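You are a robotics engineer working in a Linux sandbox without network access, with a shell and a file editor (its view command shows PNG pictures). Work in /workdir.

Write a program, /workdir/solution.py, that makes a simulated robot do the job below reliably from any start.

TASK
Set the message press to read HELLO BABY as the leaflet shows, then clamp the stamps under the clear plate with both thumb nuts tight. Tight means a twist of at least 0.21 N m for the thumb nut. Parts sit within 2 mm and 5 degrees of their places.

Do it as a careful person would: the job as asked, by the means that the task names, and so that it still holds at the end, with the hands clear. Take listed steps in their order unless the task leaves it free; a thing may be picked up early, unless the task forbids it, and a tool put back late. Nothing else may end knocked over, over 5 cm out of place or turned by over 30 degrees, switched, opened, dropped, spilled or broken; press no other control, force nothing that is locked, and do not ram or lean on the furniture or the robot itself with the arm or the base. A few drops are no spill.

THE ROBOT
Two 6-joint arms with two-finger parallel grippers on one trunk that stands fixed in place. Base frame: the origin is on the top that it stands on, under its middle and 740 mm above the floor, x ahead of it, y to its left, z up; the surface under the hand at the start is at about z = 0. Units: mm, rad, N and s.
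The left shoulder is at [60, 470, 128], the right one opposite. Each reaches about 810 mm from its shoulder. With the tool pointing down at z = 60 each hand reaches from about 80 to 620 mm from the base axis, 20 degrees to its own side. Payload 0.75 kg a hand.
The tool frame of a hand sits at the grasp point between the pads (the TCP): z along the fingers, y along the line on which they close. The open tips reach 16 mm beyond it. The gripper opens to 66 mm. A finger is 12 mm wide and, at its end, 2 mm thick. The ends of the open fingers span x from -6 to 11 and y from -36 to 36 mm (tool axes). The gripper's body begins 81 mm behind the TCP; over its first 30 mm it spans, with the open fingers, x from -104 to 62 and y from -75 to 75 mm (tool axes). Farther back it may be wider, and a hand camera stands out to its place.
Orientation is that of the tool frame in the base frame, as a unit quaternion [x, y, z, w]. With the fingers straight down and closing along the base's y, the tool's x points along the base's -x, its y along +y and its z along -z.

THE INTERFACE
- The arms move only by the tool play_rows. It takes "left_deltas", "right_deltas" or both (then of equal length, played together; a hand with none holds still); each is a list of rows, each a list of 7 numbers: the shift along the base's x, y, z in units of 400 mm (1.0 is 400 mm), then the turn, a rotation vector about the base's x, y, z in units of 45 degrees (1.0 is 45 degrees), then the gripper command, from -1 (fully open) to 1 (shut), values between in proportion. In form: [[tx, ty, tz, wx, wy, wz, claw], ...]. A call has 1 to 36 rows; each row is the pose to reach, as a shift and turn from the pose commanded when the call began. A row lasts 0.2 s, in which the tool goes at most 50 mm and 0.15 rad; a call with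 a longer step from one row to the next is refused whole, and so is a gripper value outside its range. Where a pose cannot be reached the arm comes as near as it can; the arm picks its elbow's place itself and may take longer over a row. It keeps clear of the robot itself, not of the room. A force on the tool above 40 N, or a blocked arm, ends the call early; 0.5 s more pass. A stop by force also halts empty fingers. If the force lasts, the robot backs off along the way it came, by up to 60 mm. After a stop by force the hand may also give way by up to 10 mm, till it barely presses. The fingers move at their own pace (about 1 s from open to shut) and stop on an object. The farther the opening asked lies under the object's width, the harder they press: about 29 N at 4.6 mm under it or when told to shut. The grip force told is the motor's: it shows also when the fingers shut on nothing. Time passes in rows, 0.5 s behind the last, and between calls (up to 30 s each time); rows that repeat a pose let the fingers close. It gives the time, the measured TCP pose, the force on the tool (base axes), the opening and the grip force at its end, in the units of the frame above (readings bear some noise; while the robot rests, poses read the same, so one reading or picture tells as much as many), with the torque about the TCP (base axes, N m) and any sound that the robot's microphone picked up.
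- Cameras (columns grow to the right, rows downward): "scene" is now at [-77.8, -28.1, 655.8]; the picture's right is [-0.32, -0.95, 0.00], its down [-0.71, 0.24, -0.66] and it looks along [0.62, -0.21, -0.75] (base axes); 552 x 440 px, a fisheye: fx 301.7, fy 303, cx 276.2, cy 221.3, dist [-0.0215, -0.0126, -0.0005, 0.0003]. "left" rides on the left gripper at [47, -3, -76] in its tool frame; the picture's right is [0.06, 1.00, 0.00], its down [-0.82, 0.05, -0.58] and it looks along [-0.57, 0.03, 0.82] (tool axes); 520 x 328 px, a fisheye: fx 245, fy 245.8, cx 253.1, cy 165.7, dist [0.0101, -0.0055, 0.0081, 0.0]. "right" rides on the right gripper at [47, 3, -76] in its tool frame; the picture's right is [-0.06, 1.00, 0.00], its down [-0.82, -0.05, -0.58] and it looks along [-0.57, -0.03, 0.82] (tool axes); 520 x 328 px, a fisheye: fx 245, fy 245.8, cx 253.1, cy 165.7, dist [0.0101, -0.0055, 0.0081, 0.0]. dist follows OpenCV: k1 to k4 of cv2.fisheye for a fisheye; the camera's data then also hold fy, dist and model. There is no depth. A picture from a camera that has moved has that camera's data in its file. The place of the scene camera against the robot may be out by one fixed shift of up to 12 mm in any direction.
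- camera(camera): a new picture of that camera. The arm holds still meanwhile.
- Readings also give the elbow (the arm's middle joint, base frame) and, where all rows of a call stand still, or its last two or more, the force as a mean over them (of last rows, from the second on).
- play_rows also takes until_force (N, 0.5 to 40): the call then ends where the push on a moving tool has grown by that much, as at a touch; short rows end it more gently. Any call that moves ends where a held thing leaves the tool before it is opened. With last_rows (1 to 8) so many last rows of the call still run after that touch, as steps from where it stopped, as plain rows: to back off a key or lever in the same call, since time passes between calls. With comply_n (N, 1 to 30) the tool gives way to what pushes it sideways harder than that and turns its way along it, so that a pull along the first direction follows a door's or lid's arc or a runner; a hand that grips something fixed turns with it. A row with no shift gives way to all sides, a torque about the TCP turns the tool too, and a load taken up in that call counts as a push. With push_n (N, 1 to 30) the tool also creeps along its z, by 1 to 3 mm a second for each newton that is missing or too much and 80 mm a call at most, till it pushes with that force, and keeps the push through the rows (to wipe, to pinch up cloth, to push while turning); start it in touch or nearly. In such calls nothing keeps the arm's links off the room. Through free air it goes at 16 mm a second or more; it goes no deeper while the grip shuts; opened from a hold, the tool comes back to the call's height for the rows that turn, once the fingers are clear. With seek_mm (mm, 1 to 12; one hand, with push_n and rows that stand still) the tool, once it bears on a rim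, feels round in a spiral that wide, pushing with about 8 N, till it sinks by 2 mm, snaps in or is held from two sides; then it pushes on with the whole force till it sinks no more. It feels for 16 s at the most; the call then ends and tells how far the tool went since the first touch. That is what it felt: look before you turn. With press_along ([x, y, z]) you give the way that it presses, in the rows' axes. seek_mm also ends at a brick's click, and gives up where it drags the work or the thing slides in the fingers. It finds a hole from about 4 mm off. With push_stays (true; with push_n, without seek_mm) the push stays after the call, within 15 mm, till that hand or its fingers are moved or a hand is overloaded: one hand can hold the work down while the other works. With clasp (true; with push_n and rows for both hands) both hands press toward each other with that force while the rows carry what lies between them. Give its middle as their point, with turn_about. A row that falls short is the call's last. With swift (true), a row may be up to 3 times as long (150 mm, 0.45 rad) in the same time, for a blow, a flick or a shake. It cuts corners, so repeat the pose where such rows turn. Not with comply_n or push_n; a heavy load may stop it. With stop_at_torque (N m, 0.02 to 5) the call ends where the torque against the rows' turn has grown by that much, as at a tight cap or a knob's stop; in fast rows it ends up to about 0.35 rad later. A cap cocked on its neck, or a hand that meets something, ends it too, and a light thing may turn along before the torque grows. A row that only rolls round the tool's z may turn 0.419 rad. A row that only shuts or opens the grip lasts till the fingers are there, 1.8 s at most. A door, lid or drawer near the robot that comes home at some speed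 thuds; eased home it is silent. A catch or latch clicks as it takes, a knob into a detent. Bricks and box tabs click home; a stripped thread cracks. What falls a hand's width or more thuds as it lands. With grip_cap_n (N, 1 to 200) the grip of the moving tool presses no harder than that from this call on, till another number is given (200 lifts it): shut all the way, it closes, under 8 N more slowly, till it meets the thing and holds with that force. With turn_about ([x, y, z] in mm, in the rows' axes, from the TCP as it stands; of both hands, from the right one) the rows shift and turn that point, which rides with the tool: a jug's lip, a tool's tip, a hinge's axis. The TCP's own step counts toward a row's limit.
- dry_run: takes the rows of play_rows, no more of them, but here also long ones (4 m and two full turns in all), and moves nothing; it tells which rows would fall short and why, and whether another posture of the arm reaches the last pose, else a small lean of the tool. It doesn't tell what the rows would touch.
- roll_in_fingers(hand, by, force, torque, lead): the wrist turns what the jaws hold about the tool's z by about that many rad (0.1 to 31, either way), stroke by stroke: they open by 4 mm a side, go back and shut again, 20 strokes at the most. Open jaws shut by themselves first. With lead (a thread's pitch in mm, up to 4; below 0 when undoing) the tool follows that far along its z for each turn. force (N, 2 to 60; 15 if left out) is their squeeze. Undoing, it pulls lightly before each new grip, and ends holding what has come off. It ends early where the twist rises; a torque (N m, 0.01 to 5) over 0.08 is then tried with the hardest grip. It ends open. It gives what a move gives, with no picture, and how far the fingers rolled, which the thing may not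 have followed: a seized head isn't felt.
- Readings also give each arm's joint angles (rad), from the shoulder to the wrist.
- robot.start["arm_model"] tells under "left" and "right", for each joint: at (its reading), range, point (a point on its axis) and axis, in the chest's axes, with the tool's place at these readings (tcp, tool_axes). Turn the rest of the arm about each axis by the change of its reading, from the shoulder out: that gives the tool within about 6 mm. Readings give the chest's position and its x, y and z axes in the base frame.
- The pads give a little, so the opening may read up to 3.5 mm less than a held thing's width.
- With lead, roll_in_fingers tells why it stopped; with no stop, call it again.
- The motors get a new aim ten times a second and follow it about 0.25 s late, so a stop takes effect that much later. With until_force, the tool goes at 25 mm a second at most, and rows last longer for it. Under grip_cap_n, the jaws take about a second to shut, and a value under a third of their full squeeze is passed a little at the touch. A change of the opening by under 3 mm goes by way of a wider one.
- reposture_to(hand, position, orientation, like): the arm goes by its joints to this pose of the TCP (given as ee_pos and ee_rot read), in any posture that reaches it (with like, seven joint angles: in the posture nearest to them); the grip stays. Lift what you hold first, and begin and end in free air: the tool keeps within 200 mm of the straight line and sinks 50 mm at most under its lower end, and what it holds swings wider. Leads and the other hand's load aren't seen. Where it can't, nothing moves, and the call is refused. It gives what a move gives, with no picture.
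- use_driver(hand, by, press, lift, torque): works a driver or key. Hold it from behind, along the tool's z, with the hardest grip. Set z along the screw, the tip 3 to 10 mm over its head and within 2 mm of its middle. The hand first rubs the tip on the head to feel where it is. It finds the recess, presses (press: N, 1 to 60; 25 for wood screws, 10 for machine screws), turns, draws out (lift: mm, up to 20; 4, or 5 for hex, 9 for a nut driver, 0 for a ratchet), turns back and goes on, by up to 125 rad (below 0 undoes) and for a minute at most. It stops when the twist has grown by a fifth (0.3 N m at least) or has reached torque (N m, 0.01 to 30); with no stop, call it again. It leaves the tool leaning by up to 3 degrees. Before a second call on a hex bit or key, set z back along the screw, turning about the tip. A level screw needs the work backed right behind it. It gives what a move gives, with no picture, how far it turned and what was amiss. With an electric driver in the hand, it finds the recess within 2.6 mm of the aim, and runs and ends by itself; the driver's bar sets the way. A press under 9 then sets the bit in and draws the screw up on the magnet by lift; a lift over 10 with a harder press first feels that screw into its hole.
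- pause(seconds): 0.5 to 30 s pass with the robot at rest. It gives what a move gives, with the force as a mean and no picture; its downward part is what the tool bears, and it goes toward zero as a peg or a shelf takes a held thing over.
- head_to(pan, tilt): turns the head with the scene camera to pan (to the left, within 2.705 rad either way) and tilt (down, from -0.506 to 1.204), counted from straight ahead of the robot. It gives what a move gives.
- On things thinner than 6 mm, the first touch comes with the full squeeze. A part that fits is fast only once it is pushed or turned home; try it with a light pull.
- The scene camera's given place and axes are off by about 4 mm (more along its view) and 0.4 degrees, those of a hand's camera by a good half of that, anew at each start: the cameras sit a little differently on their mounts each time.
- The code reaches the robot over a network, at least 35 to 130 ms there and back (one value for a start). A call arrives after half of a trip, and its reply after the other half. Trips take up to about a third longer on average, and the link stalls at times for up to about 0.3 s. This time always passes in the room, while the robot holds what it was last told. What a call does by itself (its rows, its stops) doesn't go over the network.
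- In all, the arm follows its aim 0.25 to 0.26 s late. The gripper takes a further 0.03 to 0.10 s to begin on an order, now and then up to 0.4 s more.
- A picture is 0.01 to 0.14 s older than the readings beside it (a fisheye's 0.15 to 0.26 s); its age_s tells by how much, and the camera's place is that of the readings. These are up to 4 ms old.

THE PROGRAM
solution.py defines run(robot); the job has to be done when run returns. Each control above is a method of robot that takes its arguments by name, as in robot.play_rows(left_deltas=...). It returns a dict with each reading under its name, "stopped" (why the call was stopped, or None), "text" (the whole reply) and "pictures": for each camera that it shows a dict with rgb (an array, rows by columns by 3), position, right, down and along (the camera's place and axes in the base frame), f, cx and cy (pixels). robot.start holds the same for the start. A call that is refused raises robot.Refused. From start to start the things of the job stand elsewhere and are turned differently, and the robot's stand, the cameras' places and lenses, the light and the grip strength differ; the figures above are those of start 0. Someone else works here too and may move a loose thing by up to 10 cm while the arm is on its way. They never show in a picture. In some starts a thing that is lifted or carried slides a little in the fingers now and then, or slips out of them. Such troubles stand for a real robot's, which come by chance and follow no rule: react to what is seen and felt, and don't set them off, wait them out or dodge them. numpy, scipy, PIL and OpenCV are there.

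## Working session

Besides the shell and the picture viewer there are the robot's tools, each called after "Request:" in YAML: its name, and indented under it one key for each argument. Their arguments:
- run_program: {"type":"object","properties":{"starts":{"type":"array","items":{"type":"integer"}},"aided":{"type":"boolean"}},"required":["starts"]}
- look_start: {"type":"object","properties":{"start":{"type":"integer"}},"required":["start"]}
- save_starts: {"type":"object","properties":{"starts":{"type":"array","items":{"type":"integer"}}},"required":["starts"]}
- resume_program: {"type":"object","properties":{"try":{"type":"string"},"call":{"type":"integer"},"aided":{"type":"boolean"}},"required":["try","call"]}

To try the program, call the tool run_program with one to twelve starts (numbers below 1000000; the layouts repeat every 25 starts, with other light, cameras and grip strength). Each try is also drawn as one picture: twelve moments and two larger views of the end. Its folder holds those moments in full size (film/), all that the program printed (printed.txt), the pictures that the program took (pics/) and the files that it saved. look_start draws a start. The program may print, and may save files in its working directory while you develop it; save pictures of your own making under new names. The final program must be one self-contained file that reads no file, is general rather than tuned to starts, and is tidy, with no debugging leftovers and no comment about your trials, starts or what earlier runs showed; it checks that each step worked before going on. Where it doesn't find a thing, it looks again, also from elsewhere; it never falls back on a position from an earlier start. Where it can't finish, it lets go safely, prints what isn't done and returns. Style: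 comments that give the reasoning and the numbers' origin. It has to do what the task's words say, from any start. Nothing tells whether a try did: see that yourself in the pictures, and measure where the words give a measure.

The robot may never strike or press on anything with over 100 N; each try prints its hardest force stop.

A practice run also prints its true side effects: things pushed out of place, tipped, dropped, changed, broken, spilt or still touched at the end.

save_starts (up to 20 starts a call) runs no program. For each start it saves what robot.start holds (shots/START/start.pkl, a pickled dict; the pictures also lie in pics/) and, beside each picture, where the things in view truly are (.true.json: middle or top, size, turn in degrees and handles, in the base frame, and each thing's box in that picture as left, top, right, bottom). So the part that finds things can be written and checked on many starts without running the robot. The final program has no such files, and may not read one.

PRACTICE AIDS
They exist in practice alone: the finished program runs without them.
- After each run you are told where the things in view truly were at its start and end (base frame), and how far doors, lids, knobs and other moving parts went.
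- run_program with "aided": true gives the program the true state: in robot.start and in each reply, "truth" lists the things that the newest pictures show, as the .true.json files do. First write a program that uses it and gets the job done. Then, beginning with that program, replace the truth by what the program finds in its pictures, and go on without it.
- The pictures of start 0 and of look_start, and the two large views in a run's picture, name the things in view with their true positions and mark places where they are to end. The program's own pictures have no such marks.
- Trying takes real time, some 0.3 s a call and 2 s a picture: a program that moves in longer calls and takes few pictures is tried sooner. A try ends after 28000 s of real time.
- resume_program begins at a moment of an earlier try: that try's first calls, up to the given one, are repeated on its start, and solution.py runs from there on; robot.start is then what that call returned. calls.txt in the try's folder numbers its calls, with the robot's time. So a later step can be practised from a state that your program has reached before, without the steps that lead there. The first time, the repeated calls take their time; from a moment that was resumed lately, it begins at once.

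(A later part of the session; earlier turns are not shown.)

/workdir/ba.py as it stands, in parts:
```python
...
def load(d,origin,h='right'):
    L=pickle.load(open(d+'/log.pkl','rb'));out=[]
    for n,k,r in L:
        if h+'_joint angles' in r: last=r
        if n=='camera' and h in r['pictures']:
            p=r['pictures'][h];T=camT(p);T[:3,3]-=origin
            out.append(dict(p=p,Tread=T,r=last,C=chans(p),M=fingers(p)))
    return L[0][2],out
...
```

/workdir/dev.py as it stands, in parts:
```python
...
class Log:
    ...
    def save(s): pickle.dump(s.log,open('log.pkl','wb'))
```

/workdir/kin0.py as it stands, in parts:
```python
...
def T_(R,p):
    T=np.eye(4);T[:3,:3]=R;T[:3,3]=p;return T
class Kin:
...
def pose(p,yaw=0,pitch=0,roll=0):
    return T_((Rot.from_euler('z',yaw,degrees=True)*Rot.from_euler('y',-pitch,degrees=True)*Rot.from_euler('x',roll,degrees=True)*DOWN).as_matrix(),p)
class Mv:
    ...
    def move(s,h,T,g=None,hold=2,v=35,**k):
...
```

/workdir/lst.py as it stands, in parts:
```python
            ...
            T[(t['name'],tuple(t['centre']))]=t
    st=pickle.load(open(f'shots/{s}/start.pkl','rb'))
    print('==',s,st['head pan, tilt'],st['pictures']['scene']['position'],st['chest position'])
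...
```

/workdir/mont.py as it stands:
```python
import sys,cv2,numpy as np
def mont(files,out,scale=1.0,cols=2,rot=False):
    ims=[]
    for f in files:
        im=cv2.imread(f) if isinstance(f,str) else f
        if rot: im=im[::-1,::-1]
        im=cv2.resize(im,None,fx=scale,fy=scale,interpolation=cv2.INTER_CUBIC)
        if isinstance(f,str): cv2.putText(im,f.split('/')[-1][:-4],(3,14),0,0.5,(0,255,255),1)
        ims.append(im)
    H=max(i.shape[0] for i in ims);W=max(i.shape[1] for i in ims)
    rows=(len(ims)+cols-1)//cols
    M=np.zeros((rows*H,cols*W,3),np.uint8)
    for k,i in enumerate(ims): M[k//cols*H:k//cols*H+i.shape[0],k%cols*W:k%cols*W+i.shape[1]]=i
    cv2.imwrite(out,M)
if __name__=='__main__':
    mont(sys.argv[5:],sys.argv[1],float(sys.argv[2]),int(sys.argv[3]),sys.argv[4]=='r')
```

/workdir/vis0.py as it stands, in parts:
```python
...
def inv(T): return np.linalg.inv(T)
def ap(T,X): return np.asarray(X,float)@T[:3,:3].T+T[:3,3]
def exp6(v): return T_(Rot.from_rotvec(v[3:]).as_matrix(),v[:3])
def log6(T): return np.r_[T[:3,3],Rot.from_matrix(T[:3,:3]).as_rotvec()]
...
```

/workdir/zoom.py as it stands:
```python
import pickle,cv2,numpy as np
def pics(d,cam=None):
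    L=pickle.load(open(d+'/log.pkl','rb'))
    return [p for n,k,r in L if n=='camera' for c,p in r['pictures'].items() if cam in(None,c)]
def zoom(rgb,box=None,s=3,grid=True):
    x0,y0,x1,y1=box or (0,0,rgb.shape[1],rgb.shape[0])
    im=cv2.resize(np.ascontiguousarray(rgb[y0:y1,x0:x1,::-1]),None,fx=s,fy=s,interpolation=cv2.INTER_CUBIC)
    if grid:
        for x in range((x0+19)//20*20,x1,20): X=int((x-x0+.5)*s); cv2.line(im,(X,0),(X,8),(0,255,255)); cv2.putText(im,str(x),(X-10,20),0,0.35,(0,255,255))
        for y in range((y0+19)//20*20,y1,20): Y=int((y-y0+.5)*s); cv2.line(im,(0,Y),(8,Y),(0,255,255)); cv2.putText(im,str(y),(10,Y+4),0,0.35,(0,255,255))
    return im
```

View /workdir/v/a.png

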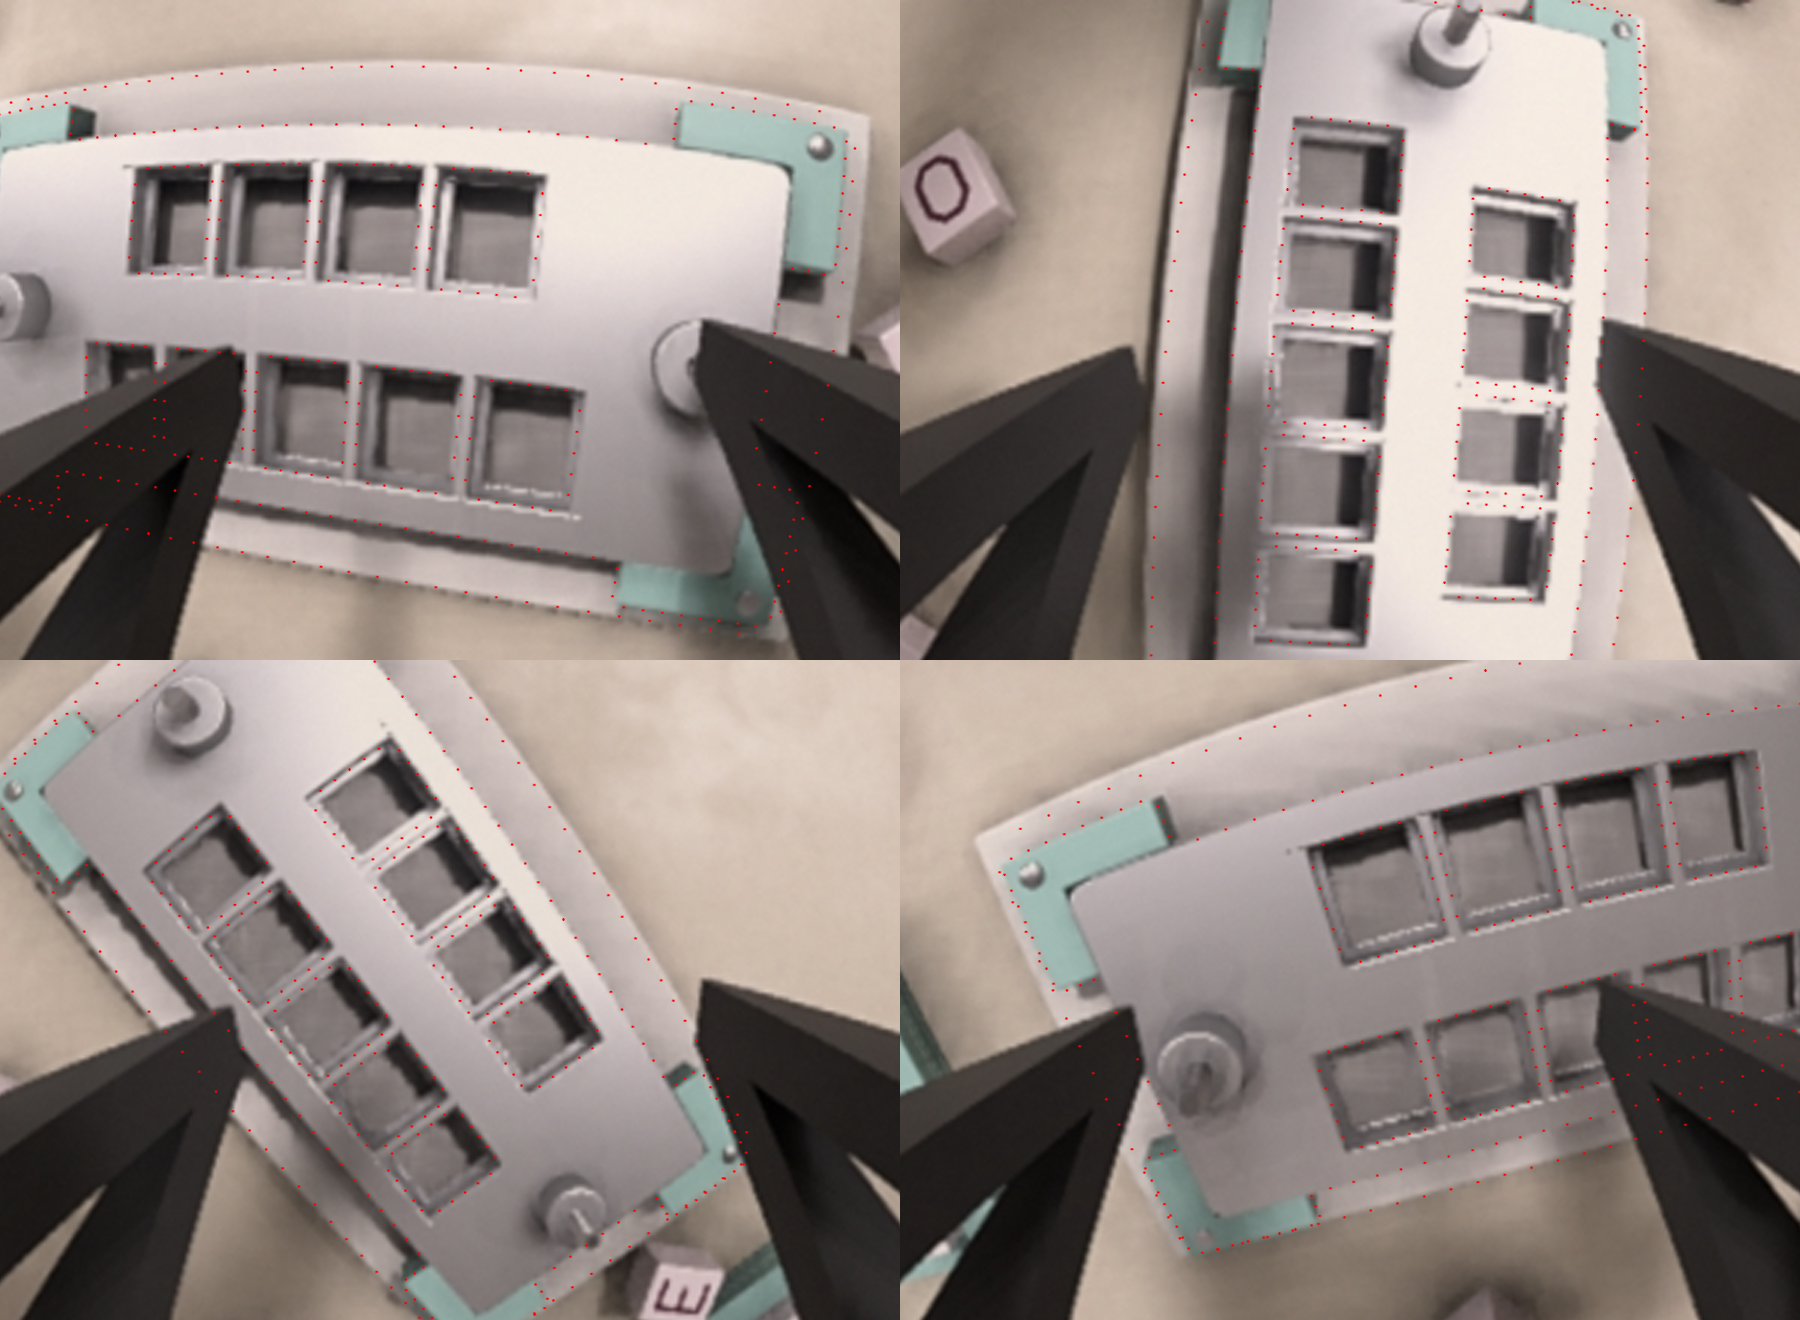

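```bash
cd /workdir; cat > em.py <<'E'
import pickle
from ba import *
res=pickle.load(open('ba.pkl','rb'))
for run,(st,D,g) in res.items():
    K=Kin(st,'right')
    Xs=[]
    for d in D:
        q=np.array(d['r']['right_joint angles'])[IDX]; Tc=d['Tread'].copy();Tc[:3,3]+=[295,-130,0]
        Xs.append(log6(inv(K.fk(q))@Tc)); d['Tc']=Tc; d['q0']=q
    X=exp6(np.mean(Xs,0)); print('mount',np.mean(Xs,0),np.std(Xs,0)*[1,1,1,1e3,1e3,1e3])
    qp=None
    for d in D:
        d['q']=K.ik(d['Tc']@inv(X),d['q0']); Tt=d['T'].copy();Tt[:3,3]+=[295,-130,0]; d['Tt']=Tt
        d['dq']=K.ik(Tt@inv(X),d['q'])-d['q']
        d['sg']=np.sign(d['q']-qp) if qp is not None else np.zeros(6); qp=d['q']
        F=K.fk(d['q'],True)[1]; d['arm']=F[2]  # dz/dq
    for d in D[:14]: print(d['q'],''.join('+' if a>0 else '-' for a in d['sg']),(d['dq']*1000).round(0))
    print('mean',np.mean([d['dq'] for d in D],0)*1000,'sd',np.std([d['dq'] for d in D],0)*1000)
    def resid(x,use):
        out=[]
        for d in D:
            dq=x[:6]+use[0]*x[6:12]*d['arm']/300+use[1]*x[12:18]*d['sg']+use[3]*x[28:34]*np.sign(d['arm']*[0,1,1,1,1,1])
            T=K.fk(d['q']+dq)@X@exp6(x[18:24]*use[2])
            Tt=d['T'].copy();Tt[:3,3]=(Tt[:3,3]-[0,0,20])*(1+x[27])+[0,0,20]+[295,-130,0]+x[24:27]*[0,0,1]
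            e=inv(T)@Tt
            c=inv(Tt)@np.r_[295,-130,20,1]
            out.append(np.r_[ap(e,c[:3])-c[:3],log6(e)[3:]*100])
        return np.array(out)
    for use in([0,0,0,0],[0,0,1,0],[1,0,1,0],[1,1,1,0],[1,0,1,1],[1,1,1,1]):
        s=least_squares(lambda x:np.r_[resid(x,use).ravel(),x[:18]/.1,x[18:21]/2,x[21:24]/.005,x[24:27]/10,x[27]/.05,x[28:]/.1],np.zeros(34),loss='soft_l1',f_scale=.5)
        x=s.x;print(use,'rms',np.sqrt((resid(x,use)**2).mean(0)),'off',(x[:6]*1e3).round(),'flex',(x[6:12]*1e3).round(),'bl',(x[12:18]*1e3).round(),'gbl',(x[28:]*1e3).round(),'cam',x[18:21],(x[21:24]*1e3).round(),'z',x[26].round(2),'sc',x[27].round(4))
E
time python3 em.py
```

```text
mount [ 46.47   2.82 -75.07  -0.47  -0.5    1.57] [0.59 0.72 0.32 1.11 1.16 0.87]
[0.96 0.69 1.05 0.13 1.77 0.85] ------ [-14.   5.  -3.  18.  12. -30.]
[ 0.84 -0.02  1.81  0.03  1.41 -0.01] --+--- [ -8.  19. -31.  12.  34. -21.]
[ 1.04  0.66  1.1  -0.22  1.85 -0.69] ++--+- [ -3.  19. -23.   9.  21. -23.]
[ 1.08  0.23  1.76 -0.31  1.13 -1.05] +-+--- [-12.  15. -19.  30.  23. -41.]
[ 0.89  0.55  1.01 -0.    1.94 -0.71] -+-+++ [ -8. -13.  23.  14. -13. -23.]
[ 1.03  0.32  1.45 -0.09  1.66  0.13] +-+--+ [ -5.  16. -19.  10.  22. -20.]
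[ 0.98 -0.04  2.01  0.05  0.98  0.95] --++-+ [-3.  1. -1. -1. 11. -9.]
[0.9  0.24 1.51 0.28 1.44 1.58] -+-+++ [-12.   5.  -3.  15.  15. -28.]
[ 0.99  0.25  1.64 -0.15  1.25  2.82] +++--+ [ -76. -175.  205.  111. -187. -121.]
[0.69 0.07 1.8  0.42 1.33 1.45] --+++- [-19.   7.  -3.  20.  19. -32.]
[0.92 0.55 1.15 0.23 1.81 0.97] ++--+- [-15.   9.  -9.  19.  16. -30.]
[ 1.13  0.31  1.63 -0.12  1.2   0.98] +-+--+ [-12.  -0.   3.  15.   7. -28.]
[ 1.16  0.28  1.59 -0.11  1.26  1.22] +--+++ [-12.  -3.   7.  15.   4. -30.]
[ 0.93  0.4   1.38  0.1   1.61 -0.09] -+-++- [-13.  11. -13.  17.  18. -29.]
mean [-14.32  -6.92   9.69  20.43  -1.01 -32.41] sd [16.7  41.53 48.35 24.64 46.27 25.35]
[0, 0, 0, 0] rms [1.1  2.98 2.84 4.23 1.03 0.59] off [-10.   7.  14.  14. -11. -25.] flex [ 0.  0. -0. -0. -0.  0.] bl [ 0.  0. -0.  0. -0. -0.] gbl [0. 0. 0. 0. 0. 0.] cam [ 0. -0. -0.] [0. 0. 0.] z -8.12 sc 0.0109
[0, 0, 1, 0] rms [0.69 2.41 3.07 4.2  1.01 0.52] off [ -9.   2.   6.  16.   2. -25.] flex [-0.  0.  0. -0.  0.  0.] bl [ 0.  0. -0. -0. -0.  0.] gbl [0. 0. 0. 0. 0. 0.] cam [-0.66  2.17 -0.19] [ 1. -1. -0.] z -1.09 sc 0.0016
[1, 0, 1, 0] rms [0.67 2.32 3.07 4.19 1.02 0.51] off [ -9.  -9.   8.  16.   5. -25.] flex [-0. -6.  3.  2. -4. -0.] bl [ 0. -0.  0.  0. -0. -0.] gbl [0. 0. 0. 0. 0. 0.] cam [-0.6   2.42 -0.5 ] [ 2. -1. -0.] z 0.58 sc 0.0017
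[1, 1, 1, 0] rms [0.67 2.3  3.06 4.19 1.03 0.51] off [ -9.  -9.   9.  15.   6. -24.] flex [ 0. -6.  5.  5. -4. -0.] bl [ 0. -0. -0. -0. -0. -0.] gbl [0. 0. 0. 0. 0. 0.] cam [-0.62  2.53 -0.56] [ 2. -1. -0.] z 0.99 sc 0.0013
[1, 0, 1, 1] rms [0.67 2.32 3.07 4.19 1.02 0.51] off [ -9.  -4.   4.  16.   5. -25.] flex [-0. -6.  4.  1. -4. -0.] bl [-0. -0.  0.  0. -0. -0.] gbl [-0.  4. -4.  0.  0. -0.] cam [-0.6   2.42 -0.49] [ 2. -1. -0.] z 0.59 sc 0.0016
[1, 1, 1, 1] rms [0.67 2.3  3.06 4.19 1.03 0.51] off [ -9.  -4.   4.  15.   6. -24.] flex [ 0. -6.  5.  4. -4. -0.] bl [-0. -0. -0. -0. -0. -0.] gbl [ 0.  4. -4.  0.  0. -0.] cam [-0.61  2.51 -0.56] [ 2. -1. -1.] z 0.95 sc 0.0013
mount [ 47.11   2.62 -75.04  -0.47  -0.5    1.57] [0.51 0.55 0.34 1.05 0.64 0.97]
[0.95 0.69 1.05 0.13 1.78 0.84] ------ [  1. -11.  22.  12. -28. -38.]
[ 0.83 -0.02  1.81  0.03  1.41 -0.01] --+--- [  8.  -9.  11.   8. -14. -25.]
[ 1.04  0.65  1.12 -0.22  1.85 -0.69] ++--+- [ -4.   8.  -6.  16.  -1. -47.]
[ 1.09  0.22  1.77 -0.31  1.12 -1.05] +-+--- [ -9.   0.   6.  21.  -9. -51.]
[ 0.89  0.54  1.02 -0.    1.94 -0.71] -+-+++ [  7. -23.  20.  -3. -17. -35.]
[ 1.03  0.32  1.45 -0.09  1.67  0.13] +-+--+ [  6.  -8.  17.  10. -20. -29.]
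[ 0.98 -0.04  2.02  0.05  0.98  0.96] --++-+ [  9. -15.  36.  -8. -48. -20.]
[0.9  0.23 1.52 0.28 1.43 1.58] -+-+++ [  9.  -9.  15.   2. -28. -30.]
[ 0.99  0.24  1.65 -0.15  1.24  2.82] +++--+ [-42. -47.  71.  57. -75. -68.]
[0.69 0.07 1.8  0.42 1.33 1.45] --+++- [  4.  -8.  11.   9. -23. -35.]
[0.92 0.55 1.14 0.23 1.81 0.97] ++--+- [  6.  -7.  13.   6. -23. -35.]
[ 1.13  0.31  1.63 -0.12  1.2   0.97] +-+--+ [ 18.  28. -26. -14.  16.   1.]
[ 1.17  0.28  1.59 -0.11  1.26  1.23] +--+++ [ 47.  11.   9. -63. -17.  44.]
[ 0.93  0.4   1.38  0.11  1.61 -0.09] -+-++- [ -4. -13.  24.  16. -27. -43.]
mean [  0.77  -9.85  16.74  11.65 -23.74 -35.34] sd [20.1  30.13 33.83 30.09 34.06 32.  ]
[0, 0, 0, 0] rms [1.13 1.61 3.11 3.51 1.33 0.62] off [ -2.  -6.   5.  15. -10. -42.] flex [-0.  0.  0. -0. -0. -0.] bl [ 0. -0.  0.  0. -0.  0.] gbl [0. 0. 0. 0. 0. 0.] cam [0. 0. 0.] [0. 0. 0.] z 3.44 sc -0.0056
[0, 0, 1, 0] rms [0.91 1.63 3.09 3.55 1.29 0.6 ] off [ -3.  -4.   8.  14. -13. -40.] flex [ 0. -0. -0. -0. -0. -0.] bl [ 0.  0. -0. -0.  0. -0.] gbl [0. 0. 0. 0. 0. 0.] cam [ 0.87 -1.56  0.2 ] [-5.  1.  0.] z 1.12 sc -0.0044
[1, 0, 1, 0] rms [0.88 1.54 3.08 3.55 1.29 0.59] off [ -3. -11.  11.  14. -11. -40.] flex [-0. -3.  5.  5. -5. -0.] bl [ 0.  0. -0. -0.  0.  0.] gbl [0. 0. 0. 0. 0. 0.] cam [ 0.96 -1.25 -0.2 ] [-4.  0. -0.] z 2.67 sc -0.0046
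[1, 1, 1, 0] rms [0.91 1.51 3.06 3.53 1.27 0.59] off [ -3. -11.  10.  14. -10. -39.] flex [-0. -4.  5.  9. -1. -0.] bl [-0.  0.  0. -1. -1.  0.] gbl [0. 0. 0. 0. 0. 0.] cam [ 0.9  -1.12 -0.35] [-5.  0. -0.] z 3.25 sc -0.0045
[1, 0, 1, 1] rms [0.88 1.51 3.09 3.55 1.29 0.59] off [ -3.  -5.   5.  14. -10. -41.] flex [ 0. -4.  5.  2. -3.  0.] bl [ 0.  0.  0. -0. -0.  0.] gbl [-0.  5. -5.  1. -0. -1.] cam [ 0.95 -1.21 -0.15] [-5.  0. -0.] z 2.88 sc -0.0051
[1, 1, 1, 1] rms [0.91 1.5  3.06 3.53 1.27 0.58] off [ -3.  -6.   5.  14.  -9. -40.] flex [-0. -4.  5.  7.  0.  0.] bl [-0.  0.  0. -1. -1.  0.] gbl [ 0.  6. -5.  0. -0. -1.] cam [ 0.9  -1.11 -0.33] [-5.  0. -0.] z 3.38 sc -0.0046
real	3m26.188s
user	3m23.109s
sys	0m0.337s
```

```bash
cd /workdir; python3 - <<'E'
import pickle
from kin0 import *
np.set_printoptions(linewidth=200,suppress=True,precision=3)
for s in (0,7):
  st=pickle.load(open(f'shots/{s}/start.pkl','rb'))
  for h in('left','right'):
    K=Kin(st,h);T=np.eye(4);o=[]
    for i in range(6):
        o.append(f"{(T[:3,:3]@K.ax[i]).round(3)} {(T[:3,:3]@K.pt[i]+T[:3,3]).round(2)}")
        R=Rot.from_rotvec(K.ax[i]*(0-K.at[i])).as_matrix();T=T@T_(R,K.pt[i]-R@K.pt[i])
    print(h,' | '.join(o));print((T@K.M)[:3].ravel())
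import cv2
from scipy import ndimage as ndi
for s in range(0,16):
  st=pickle.load(open(f'shots/{s}/start.pkl','rb'));o=[]
  for h in('left','right'):
    p=st['pictures'][h];g=p['rgb'].astype(np.float32).mean(2)
    R=Rot.from_quat(st[h+'_ee_rot']).as_matrix()
    # inner edge of each finger at row 200
    row=g[190:211]
    def edge(y,x0,x1):
        pr=np.abs(ndi.gaussian_filter1d(g[y,x0:x1],1,order=1));j=pr[1:-1].argmax()+1;return x0+j+.5*(pr[j-1]-pr[j+1])/(pr[j-1]-2*pr[j]+pr[j+1])
    def vedge(x,y0,y1):
        pr=-(ndi.gaussian_filter1d(g[y0:y1,x],1,order=1));j=pr[1:-1].argmax()+1;return y0+j+.5*(pr[j-1]-pr[j+1])/(pr[j-1]-2*pr[j]+pr[j+1])
    o.append(f"{h} {(R.T@(p['position']-st[h+'_ee_pos'])).round(1)} w{st[h+'_grip_width']} L{np.median([edge(y,150,195) for y in range(158,163)]):.1f} R{np.median([edge(y,325,370) for y in range(158,163)]):.1f} tL{vedge(150,105,150):.1f} tR{vedge(360,100,145):.1f}")
  print(s,*o)
E
```

```text
left [ 0.  0. -1.] [ 60. 470.  80.] | [-0.  1.  0.] [ 60. 470. 128.] | [-0.  1.  0.] [119.52 470.02 428.09] | [ 0.  0. -1.] [119.5  469.96 628.07] | [-0.  1.  0.] [119.5  469.97 728.1 ] | [ 0. -0. -1.] [119.54 469.94 832.92]
[  1.      0.001  -0.001 119.428  -0.001   1.      0.    469.906   0.001  -0.      1.    927.941]
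right [0. 0. 1.] [  60. -470.   80.] | [0. 1. 0.] [  60. -470.  128.] | [ 0.  1. -0.] [ 119.54 -470.01  428.05] | [-0.  0.  1.] [ 119.57 -469.94  628.03] | [ 0.  1. -0.] [ 119.54 -469.95  728.05] | [-0.  0.  1.] [ 119.54 -469.99  832.78]
[   1.      -0.001   -0.001  119.424    0.001    1.       0.    -469.999    0.001   -0.       1.     927.803]
left [ 0.  0. -1.] [ 60. 470.  80.] | [0. 1. 0.] [ 60. 470. 128.] | [0. 1. 0.] [119.55 469.96 428.04] | [ 0.  0. -1.] [119.52 470.02 627.98] | [ 0.  1. -0.] [119.51 469.95 728.  ] | [ 0.  0. -1.] [119.45 469.98 832.73]
[  1.      0.001  -0.001 119.341  -0.001   1.     -0.    470.024   0.001   0.      1.    927.75 ]
right [0. 0. 1.] [  60. -470.   80.] | [0. 1. 0.] [  60. -470.  128.] | [0. 1. 0.] [ 119.54 -470.02  428.07] | [0. 0. 1.] [ 119.62 -469.98  628.08] | [ 0.  1. -0.] [ 119.56 -469.99  728.05] | [ 0. -0.  1.] [ 119.56 -469.96  832.88]
[   1.      -0.001   -0.001  119.419    0.001    1.       0.    -469.992    0.001   -0.       1.     927.8  ]
0 left [ 46.4  -3.6 -76. ] w66.1 L160.4 R335.2 tL111.8 tR125.9 right [ 47.5   3.4 -75.4] w66.1 L173.2 R345.2 tL125.1 tR108.9
1 left [ 47.6  -3.9 -76. ] w66.0 L164.6 R330.2 tL120.8 tR134.6 right [ 46.7   3.6 -74.9] w66.2 L169.6 R333.3 tL129.5 tR121.9
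2 left [ 46.8  -1.7 -76. ] w66.1 L155.6 R333.0 tL111.9 tR127.5 right [ 47.1   1.9 -75. ] w66.0 L171.7 R338.7 tL129.6 tR120.1
3 left [ 47.5  -2.1 -75.8] w65.9 L166.1 R331.3 tL118.3 tR129.6 right [ 46.4   2.4 -75.2] w65.9 L167.1 R339.0 tL122.1 tR114.6
4 left [ 48.1  -3.3 -75.9] w66.1 L161.1 R330.6 tL118.3 tR127.0 right [ 46.3   3.4 -74.9] w65.6 L173.3 R344.5 tL123.7 tR112.1
5 left [ 46.8  -1.5 -75.8] w66.2 L161.4 R327.7 tL116.3 tR133.0 right [ 47.2   1.8 -74.8] w66.2 L173.2 R343.0 tL127.3 tR116.1
6 left [ 46.1  -2.2 -75.6] w65.8 L169.4 R334.5 tL118.6 tR130.0 right [ 47.2   2.2 -75.1] w65.7 L173.5 R338.1 tL130.1 tR120.7
7 left [ 47.2  -1.4 -75.9] w66.0 L164.3 R331.9 tL117.7 tR126.0 right [ 46.6   1.6 -74.8] w65.9 L171.7 R332.3 tL130.0 tR122.5
8 left [ 45.7  -2.5 -75.9] w65.9 L164.3 R329.3 tL119.9 tR134.5 right [ 48.    2.5 -74.9] w66.0 L167.7 R343.1 tL123.4 tR113.4
9 left [ 46.6  -3.6 -75.8] w66.2 L162.0 R332.7 tL113.2 tR127.7 right [ 47.2   3.3 -75.2] w66.4 L175.8 R342.9 tL132.9 tR120.5
10 left [ 46.   -2.3 -76.1] w66.2 L165.4 R339.1 tL118.3 tR123.1 right [ 47.7   2.4 -74.7] w66.1 L169.0 R336.3 tL128.5 tR129.8
11 left [ 45.9  -2.3 -75.7] w65.9 L161.9 R326.6 tL116.8 tR133.4 right [ 47.7   2.3 -75. ] w65.9 L171.0 R341.7 tL126.6 tR115.8
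12 left [ 48.2  -3.3 -75.9] w65.7 L162.6 R326.1 tL117.0 tR134.0 right [ 46.    3.3 -74.9] w66.0 L175.3 R352.2 tL126.1 tR111.9
13 left [ 48.5  -3.1 -75.9] w66.0 L165.3 R337.1 tL110.0 tR122.1 right [ 46.1   2.8 -75. ] w66.2 L177.4 R344.3 tL131.7 tR118.8
14 left [ 48.4  -2.9 -76.1] w65.8 L173.9 R337.2 tL121.2 tR130.9 right [ 46.1   2.8 -74.9] w65.9 L169.6 R340.2 tL127.2 tR118.3
15 left [ 46.9  -4.  -76.2] w65.7 L158.9 R327.5 tL110.9 tR127.4 right [ 47.7   3.8 -75.1] w65.8 L173.5 R338.3 tL128.2 tR117.9
```

```bash
cd /workdir; cat > solution.py <<'E'
import sys; sys.path.insert(0,'/workdir')
from kin0 import *; from dev import Log
def run(robot):
    R=Log(robot); m=Mv(R)
    try:
        th=robot.start['truth']
        m.move('left',pose([330,330,200],40))
        m.move('right',pose([330,-480,200],-30))
        for g in (-1,-.5,0,.25,.6,1):
            for h in('left','right'):
                r=m.move(h,m.cmd[h],g=g,hold=6); print(h,g,r[h+'_grip_width'],r[h+'_finger_force']); R.camera(camera=h)
        # the left camera looks at the right hand
        m.move('left',pose([250,170,190],-90,50),g=-1)
        for yaw in (90,45,0,180):
            m.move('right',pose([250,50,200],yaw-(1 if yaw==180 else 0)),g=0); R.camera(camera='left')
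        m.move('right',pose([300,-200,200],0),g=-1)
        m.move('left',pose([300,200,200],0))
        for t in th:
            x,y,z=t['centre']
            if t['name']=='press frame' or t['name']=='leaflet' or np.hypot(x,y)<170: continue
            h='left' if y>0 else 'right'
            if np.hypot(x-60,abs(y)-470)>590 or np.hypot(x-60,abs(y)-470)<200: continue
            y0=np.degrees(np.arctan2(y-(470 if y>0 else -470),x-60))
            print(t)
            m.move(h,pose([x,y,130],y0))
            for dy,pit,zz in((0,-20,62),(70,0,55),(-70,0,55))+(((20,-20,130),) if 'plate' in t['name'] else()):
                if 'plate' in t['name']: zz+=20
                T=pose([x,y,zz],y0+dy,pit); T[:3,3]+=T[:3,0]*(-5 if pit==0 else 5)
                m.move(h,T); R.tag=t; R.camera(camera=h)
            m.move(h,pose([x,y,150],y0))
            m.move(h,pose([300,250 if y>0 else -250,170],y0))
    finally: R.save()
E
```

```text
(no output)
```

Request:
run_program:
  starts: [3]
  aided: true

```text
start 3: the program ran to its end; ended at 282 s after 147 calls; force stops 0; side effects: none; picture: runs/006_start3/film.png
truly, at the start (base frame, mm): letter b stamp middle [334.0, 189.0, 11.0], turned 134.0 degrees; letter o stamp middle [86.0, 134.0, 11.0], turned 86.0 degrees; letter y stamp middle [244.0, 166.0, 11.0], turned -4.0 degrees; letter l stamp middle [365.0, 52.0, 11.0], turned -81.0 degrees; letter a stamp middle [61.0, 302.0, 11.0], turned -178.0 degrees; letter e stamp middle [420.0, 71.0, 11.0], turned 131.0 degrees; letter l stamp middle [224.0, -371.0, 11.0], turned -122.0 degrees; letter h stamp middle [424.0, -121.0, 11.0], turned -29.0 degrees; letter b stamp middle [420.0, -216.0, 11.0], turned 134.0 degrees; clamp plate middle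 [451.0, 362.0, 18.0], turned 121.0 degrees; thumb nut middle [80.0, -174.0, 8.0], turned 144.0 degrees; thumb nut middle [311.0, -299.0, 8.0], turned 5.0 degrees; letter f stamp middle [208.0, 207.0, 15.0], turned -90.0 degrees; press frame middle [245.0, 20.0, 28.0], turned -90.0 degrees; letter r stamp middle [262.0, -167.0, 15.0], turned -90.0 degrees; letter v stamp middle [208.0, -215.0, 15.0], turned -90.0 degrees
truly, at the end (base frame, mm): letter b stamp middle [334.0, 189.0, 11.0], turned 134.0 degrees; letter o stamp middle [86.0, 134.0, 11.0], turned 86.0 degrees; letter y stamp middle [244.0, 166.0, 11.0], turned -4.0 degrees; letter l stamp middle [365.0, 52.0, 11.0], turned -81.0 degrees; letter a stamp middle [61.0, 302.0, 11.0], turned -178.0 degrees; letter e stamp middle [420.0, 71.0, 11.0], turned 131.0 degrees; letter l stamp middle [224.0, -371.0, 11.0], turned -122.0 degrees; letter h stamp middle [424.0, -121.0, 11.0], turned -29.0 degrees; letter b stamp middle [420.0, -216.0, 11.0], turned 134.0 degrees; clamp plate middle [451.0, 362.0, 18.0], turned 121.0 degrees; thumb nut middle [80.0, -174.0, 8.0], turned 144.0 degrees; thumb nut middle [311.0, -299.0, 8.0], turned 5.0 degrees; letter v stamp middle [208.0, -215.0, 15.0], turned -90.0 degrees; letter r stamp middle [262.0, -167.0, 15.0], turned -90.0 degrees; letter f stamp middle [208.0, 207.0, 15.0], turned -90.0 degrees; press frame middle [245.0, 20.0, 28.0], turned -90.0 degrees
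left -1 65.9 0.0
right -1 65.9 0.0
left -0.5 50.0 0.1
right -0.5 50.0 0.1
left 0 33.1 0.0
right 0 32.9 0.1
left 0.25 24.8 0.0
right 0.25 24.9 0.0
left 0.6 12.8 0.0
right 0.6 12.9 0.0
left 1 0.0 26.0
right 1 0.0 26.2
{'name': 'letter b stamp', 'centre': [334.0, 189.0, 11.0], 'size': [22.0, 26.0, 22.0], 'yaw': 134.0, 'tilt': 0, 'foot_top_z': [0.0, 22.0]}
{'name': 'letter y stamp', 'centre': [244.0, 166.0, 11.0], 'size': [22.0, 26.0, 22.0], 'yaw': -4.0, 'tilt': 90, 'foot_top_z': [0.0, 22.0]}
{'name': 'letter l stamp', 'centre': [365.0, 52.0, 11.0], 'size': [22.0, 26.0, 22.0], 'yaw': -81.0, 'tilt': 0, 'foot_top_z': [0.0, 22.0]}
{'name': 'letter e stamp', 'centre': [420.0, 71.0, 11.0], 'size': [22.0, 26.0, 22.0], 'yaw': 131.0, 'tilt': 0, 'foot_top_z': [0.0, 22.0]}
{'name': 'letter h stamp', 'centre': [424.0, -121.0, 11.0], 'size': [22.0, 26.0, 22.0], 'yaw': -29.0, 'tilt': 0, 'foot_top_z': [0.0, 22.0]}
{'name': 'letter b stamp', 'centre': [420.0, -216.0, 11.0], 'size': [22.0, 26.0, 22.0], 'yaw': 134.0, 'tilt': 0, 'foot_top_z': [0.0, 22.0]}
{'name': 'clamp plate', 'centre': [451.0, 362.0, 18.0], 'size': [198.0, 78.0, 35.0], 'yaw': 121.0, 'tilt': 0, 'foot_top_z': [0.0, 35.0]}
{'name': 'thumb nut', 'centre': [80.0, -174.0, 8.0], 'size': [28.0, 28.0, 15.0], 'yaw': 144.0, 'tilt': 0, 'foot_top_z': [0.0, 15.0]}
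{'name': 'thumb nut', 'centre': [311.0, -299.0, 8.0], 'size': [28.0, 28.0, 15.0], 'yaw': 5.0, 'tilt': 0, 'foot_top_z': [0.0, 15.0]}
{'name': 'letter f stamp', 'centre': [208.0, 207.0, 15.0], 'size': [22.0, 26.0, 22.0], 'yaw': -90.0, 'tilt': 0, 'foot_top_z': [4.0, 26.0]}
{'name': 'letter r stamp', 'centre': [262.0, -167.0, 15.0], 'size': [22.0, 26.0, 22.0], 'yaw': -90.0, 'tilt': 0, 'foot_top_z': [4.0, 26.0]}
{'name': 'letter v stamp', 'centre': [208.0, -215.0, 15.0], 'size': [22.0, 26.0, 22.0], 'yaw': -90.0, 'tilt': 0, 'foot_top_z': [4.0, 26.0]}
```

```bash
cd /workdir; python3 - <<'E'
from zoom import *; from vis0 import *
from mont import mont
P=pics('runs/006_start3');print(len(P))
mont([zoom(P[i]['rgb'],None,1.7) for i in (1,5,11,12,13,14)],'v/a.png',1,2)
ims=[]
for i in range(16,len(P)):
    im=zoom(P[i]['rgb'],(185,40,335,190),1.5,False);cv2.putText(im,str(i),(3,20),0,0.7,(0,255,255),2);ims.append(im)
mont(ims,'v/b.png',1,8)
E
```

```text
53
```

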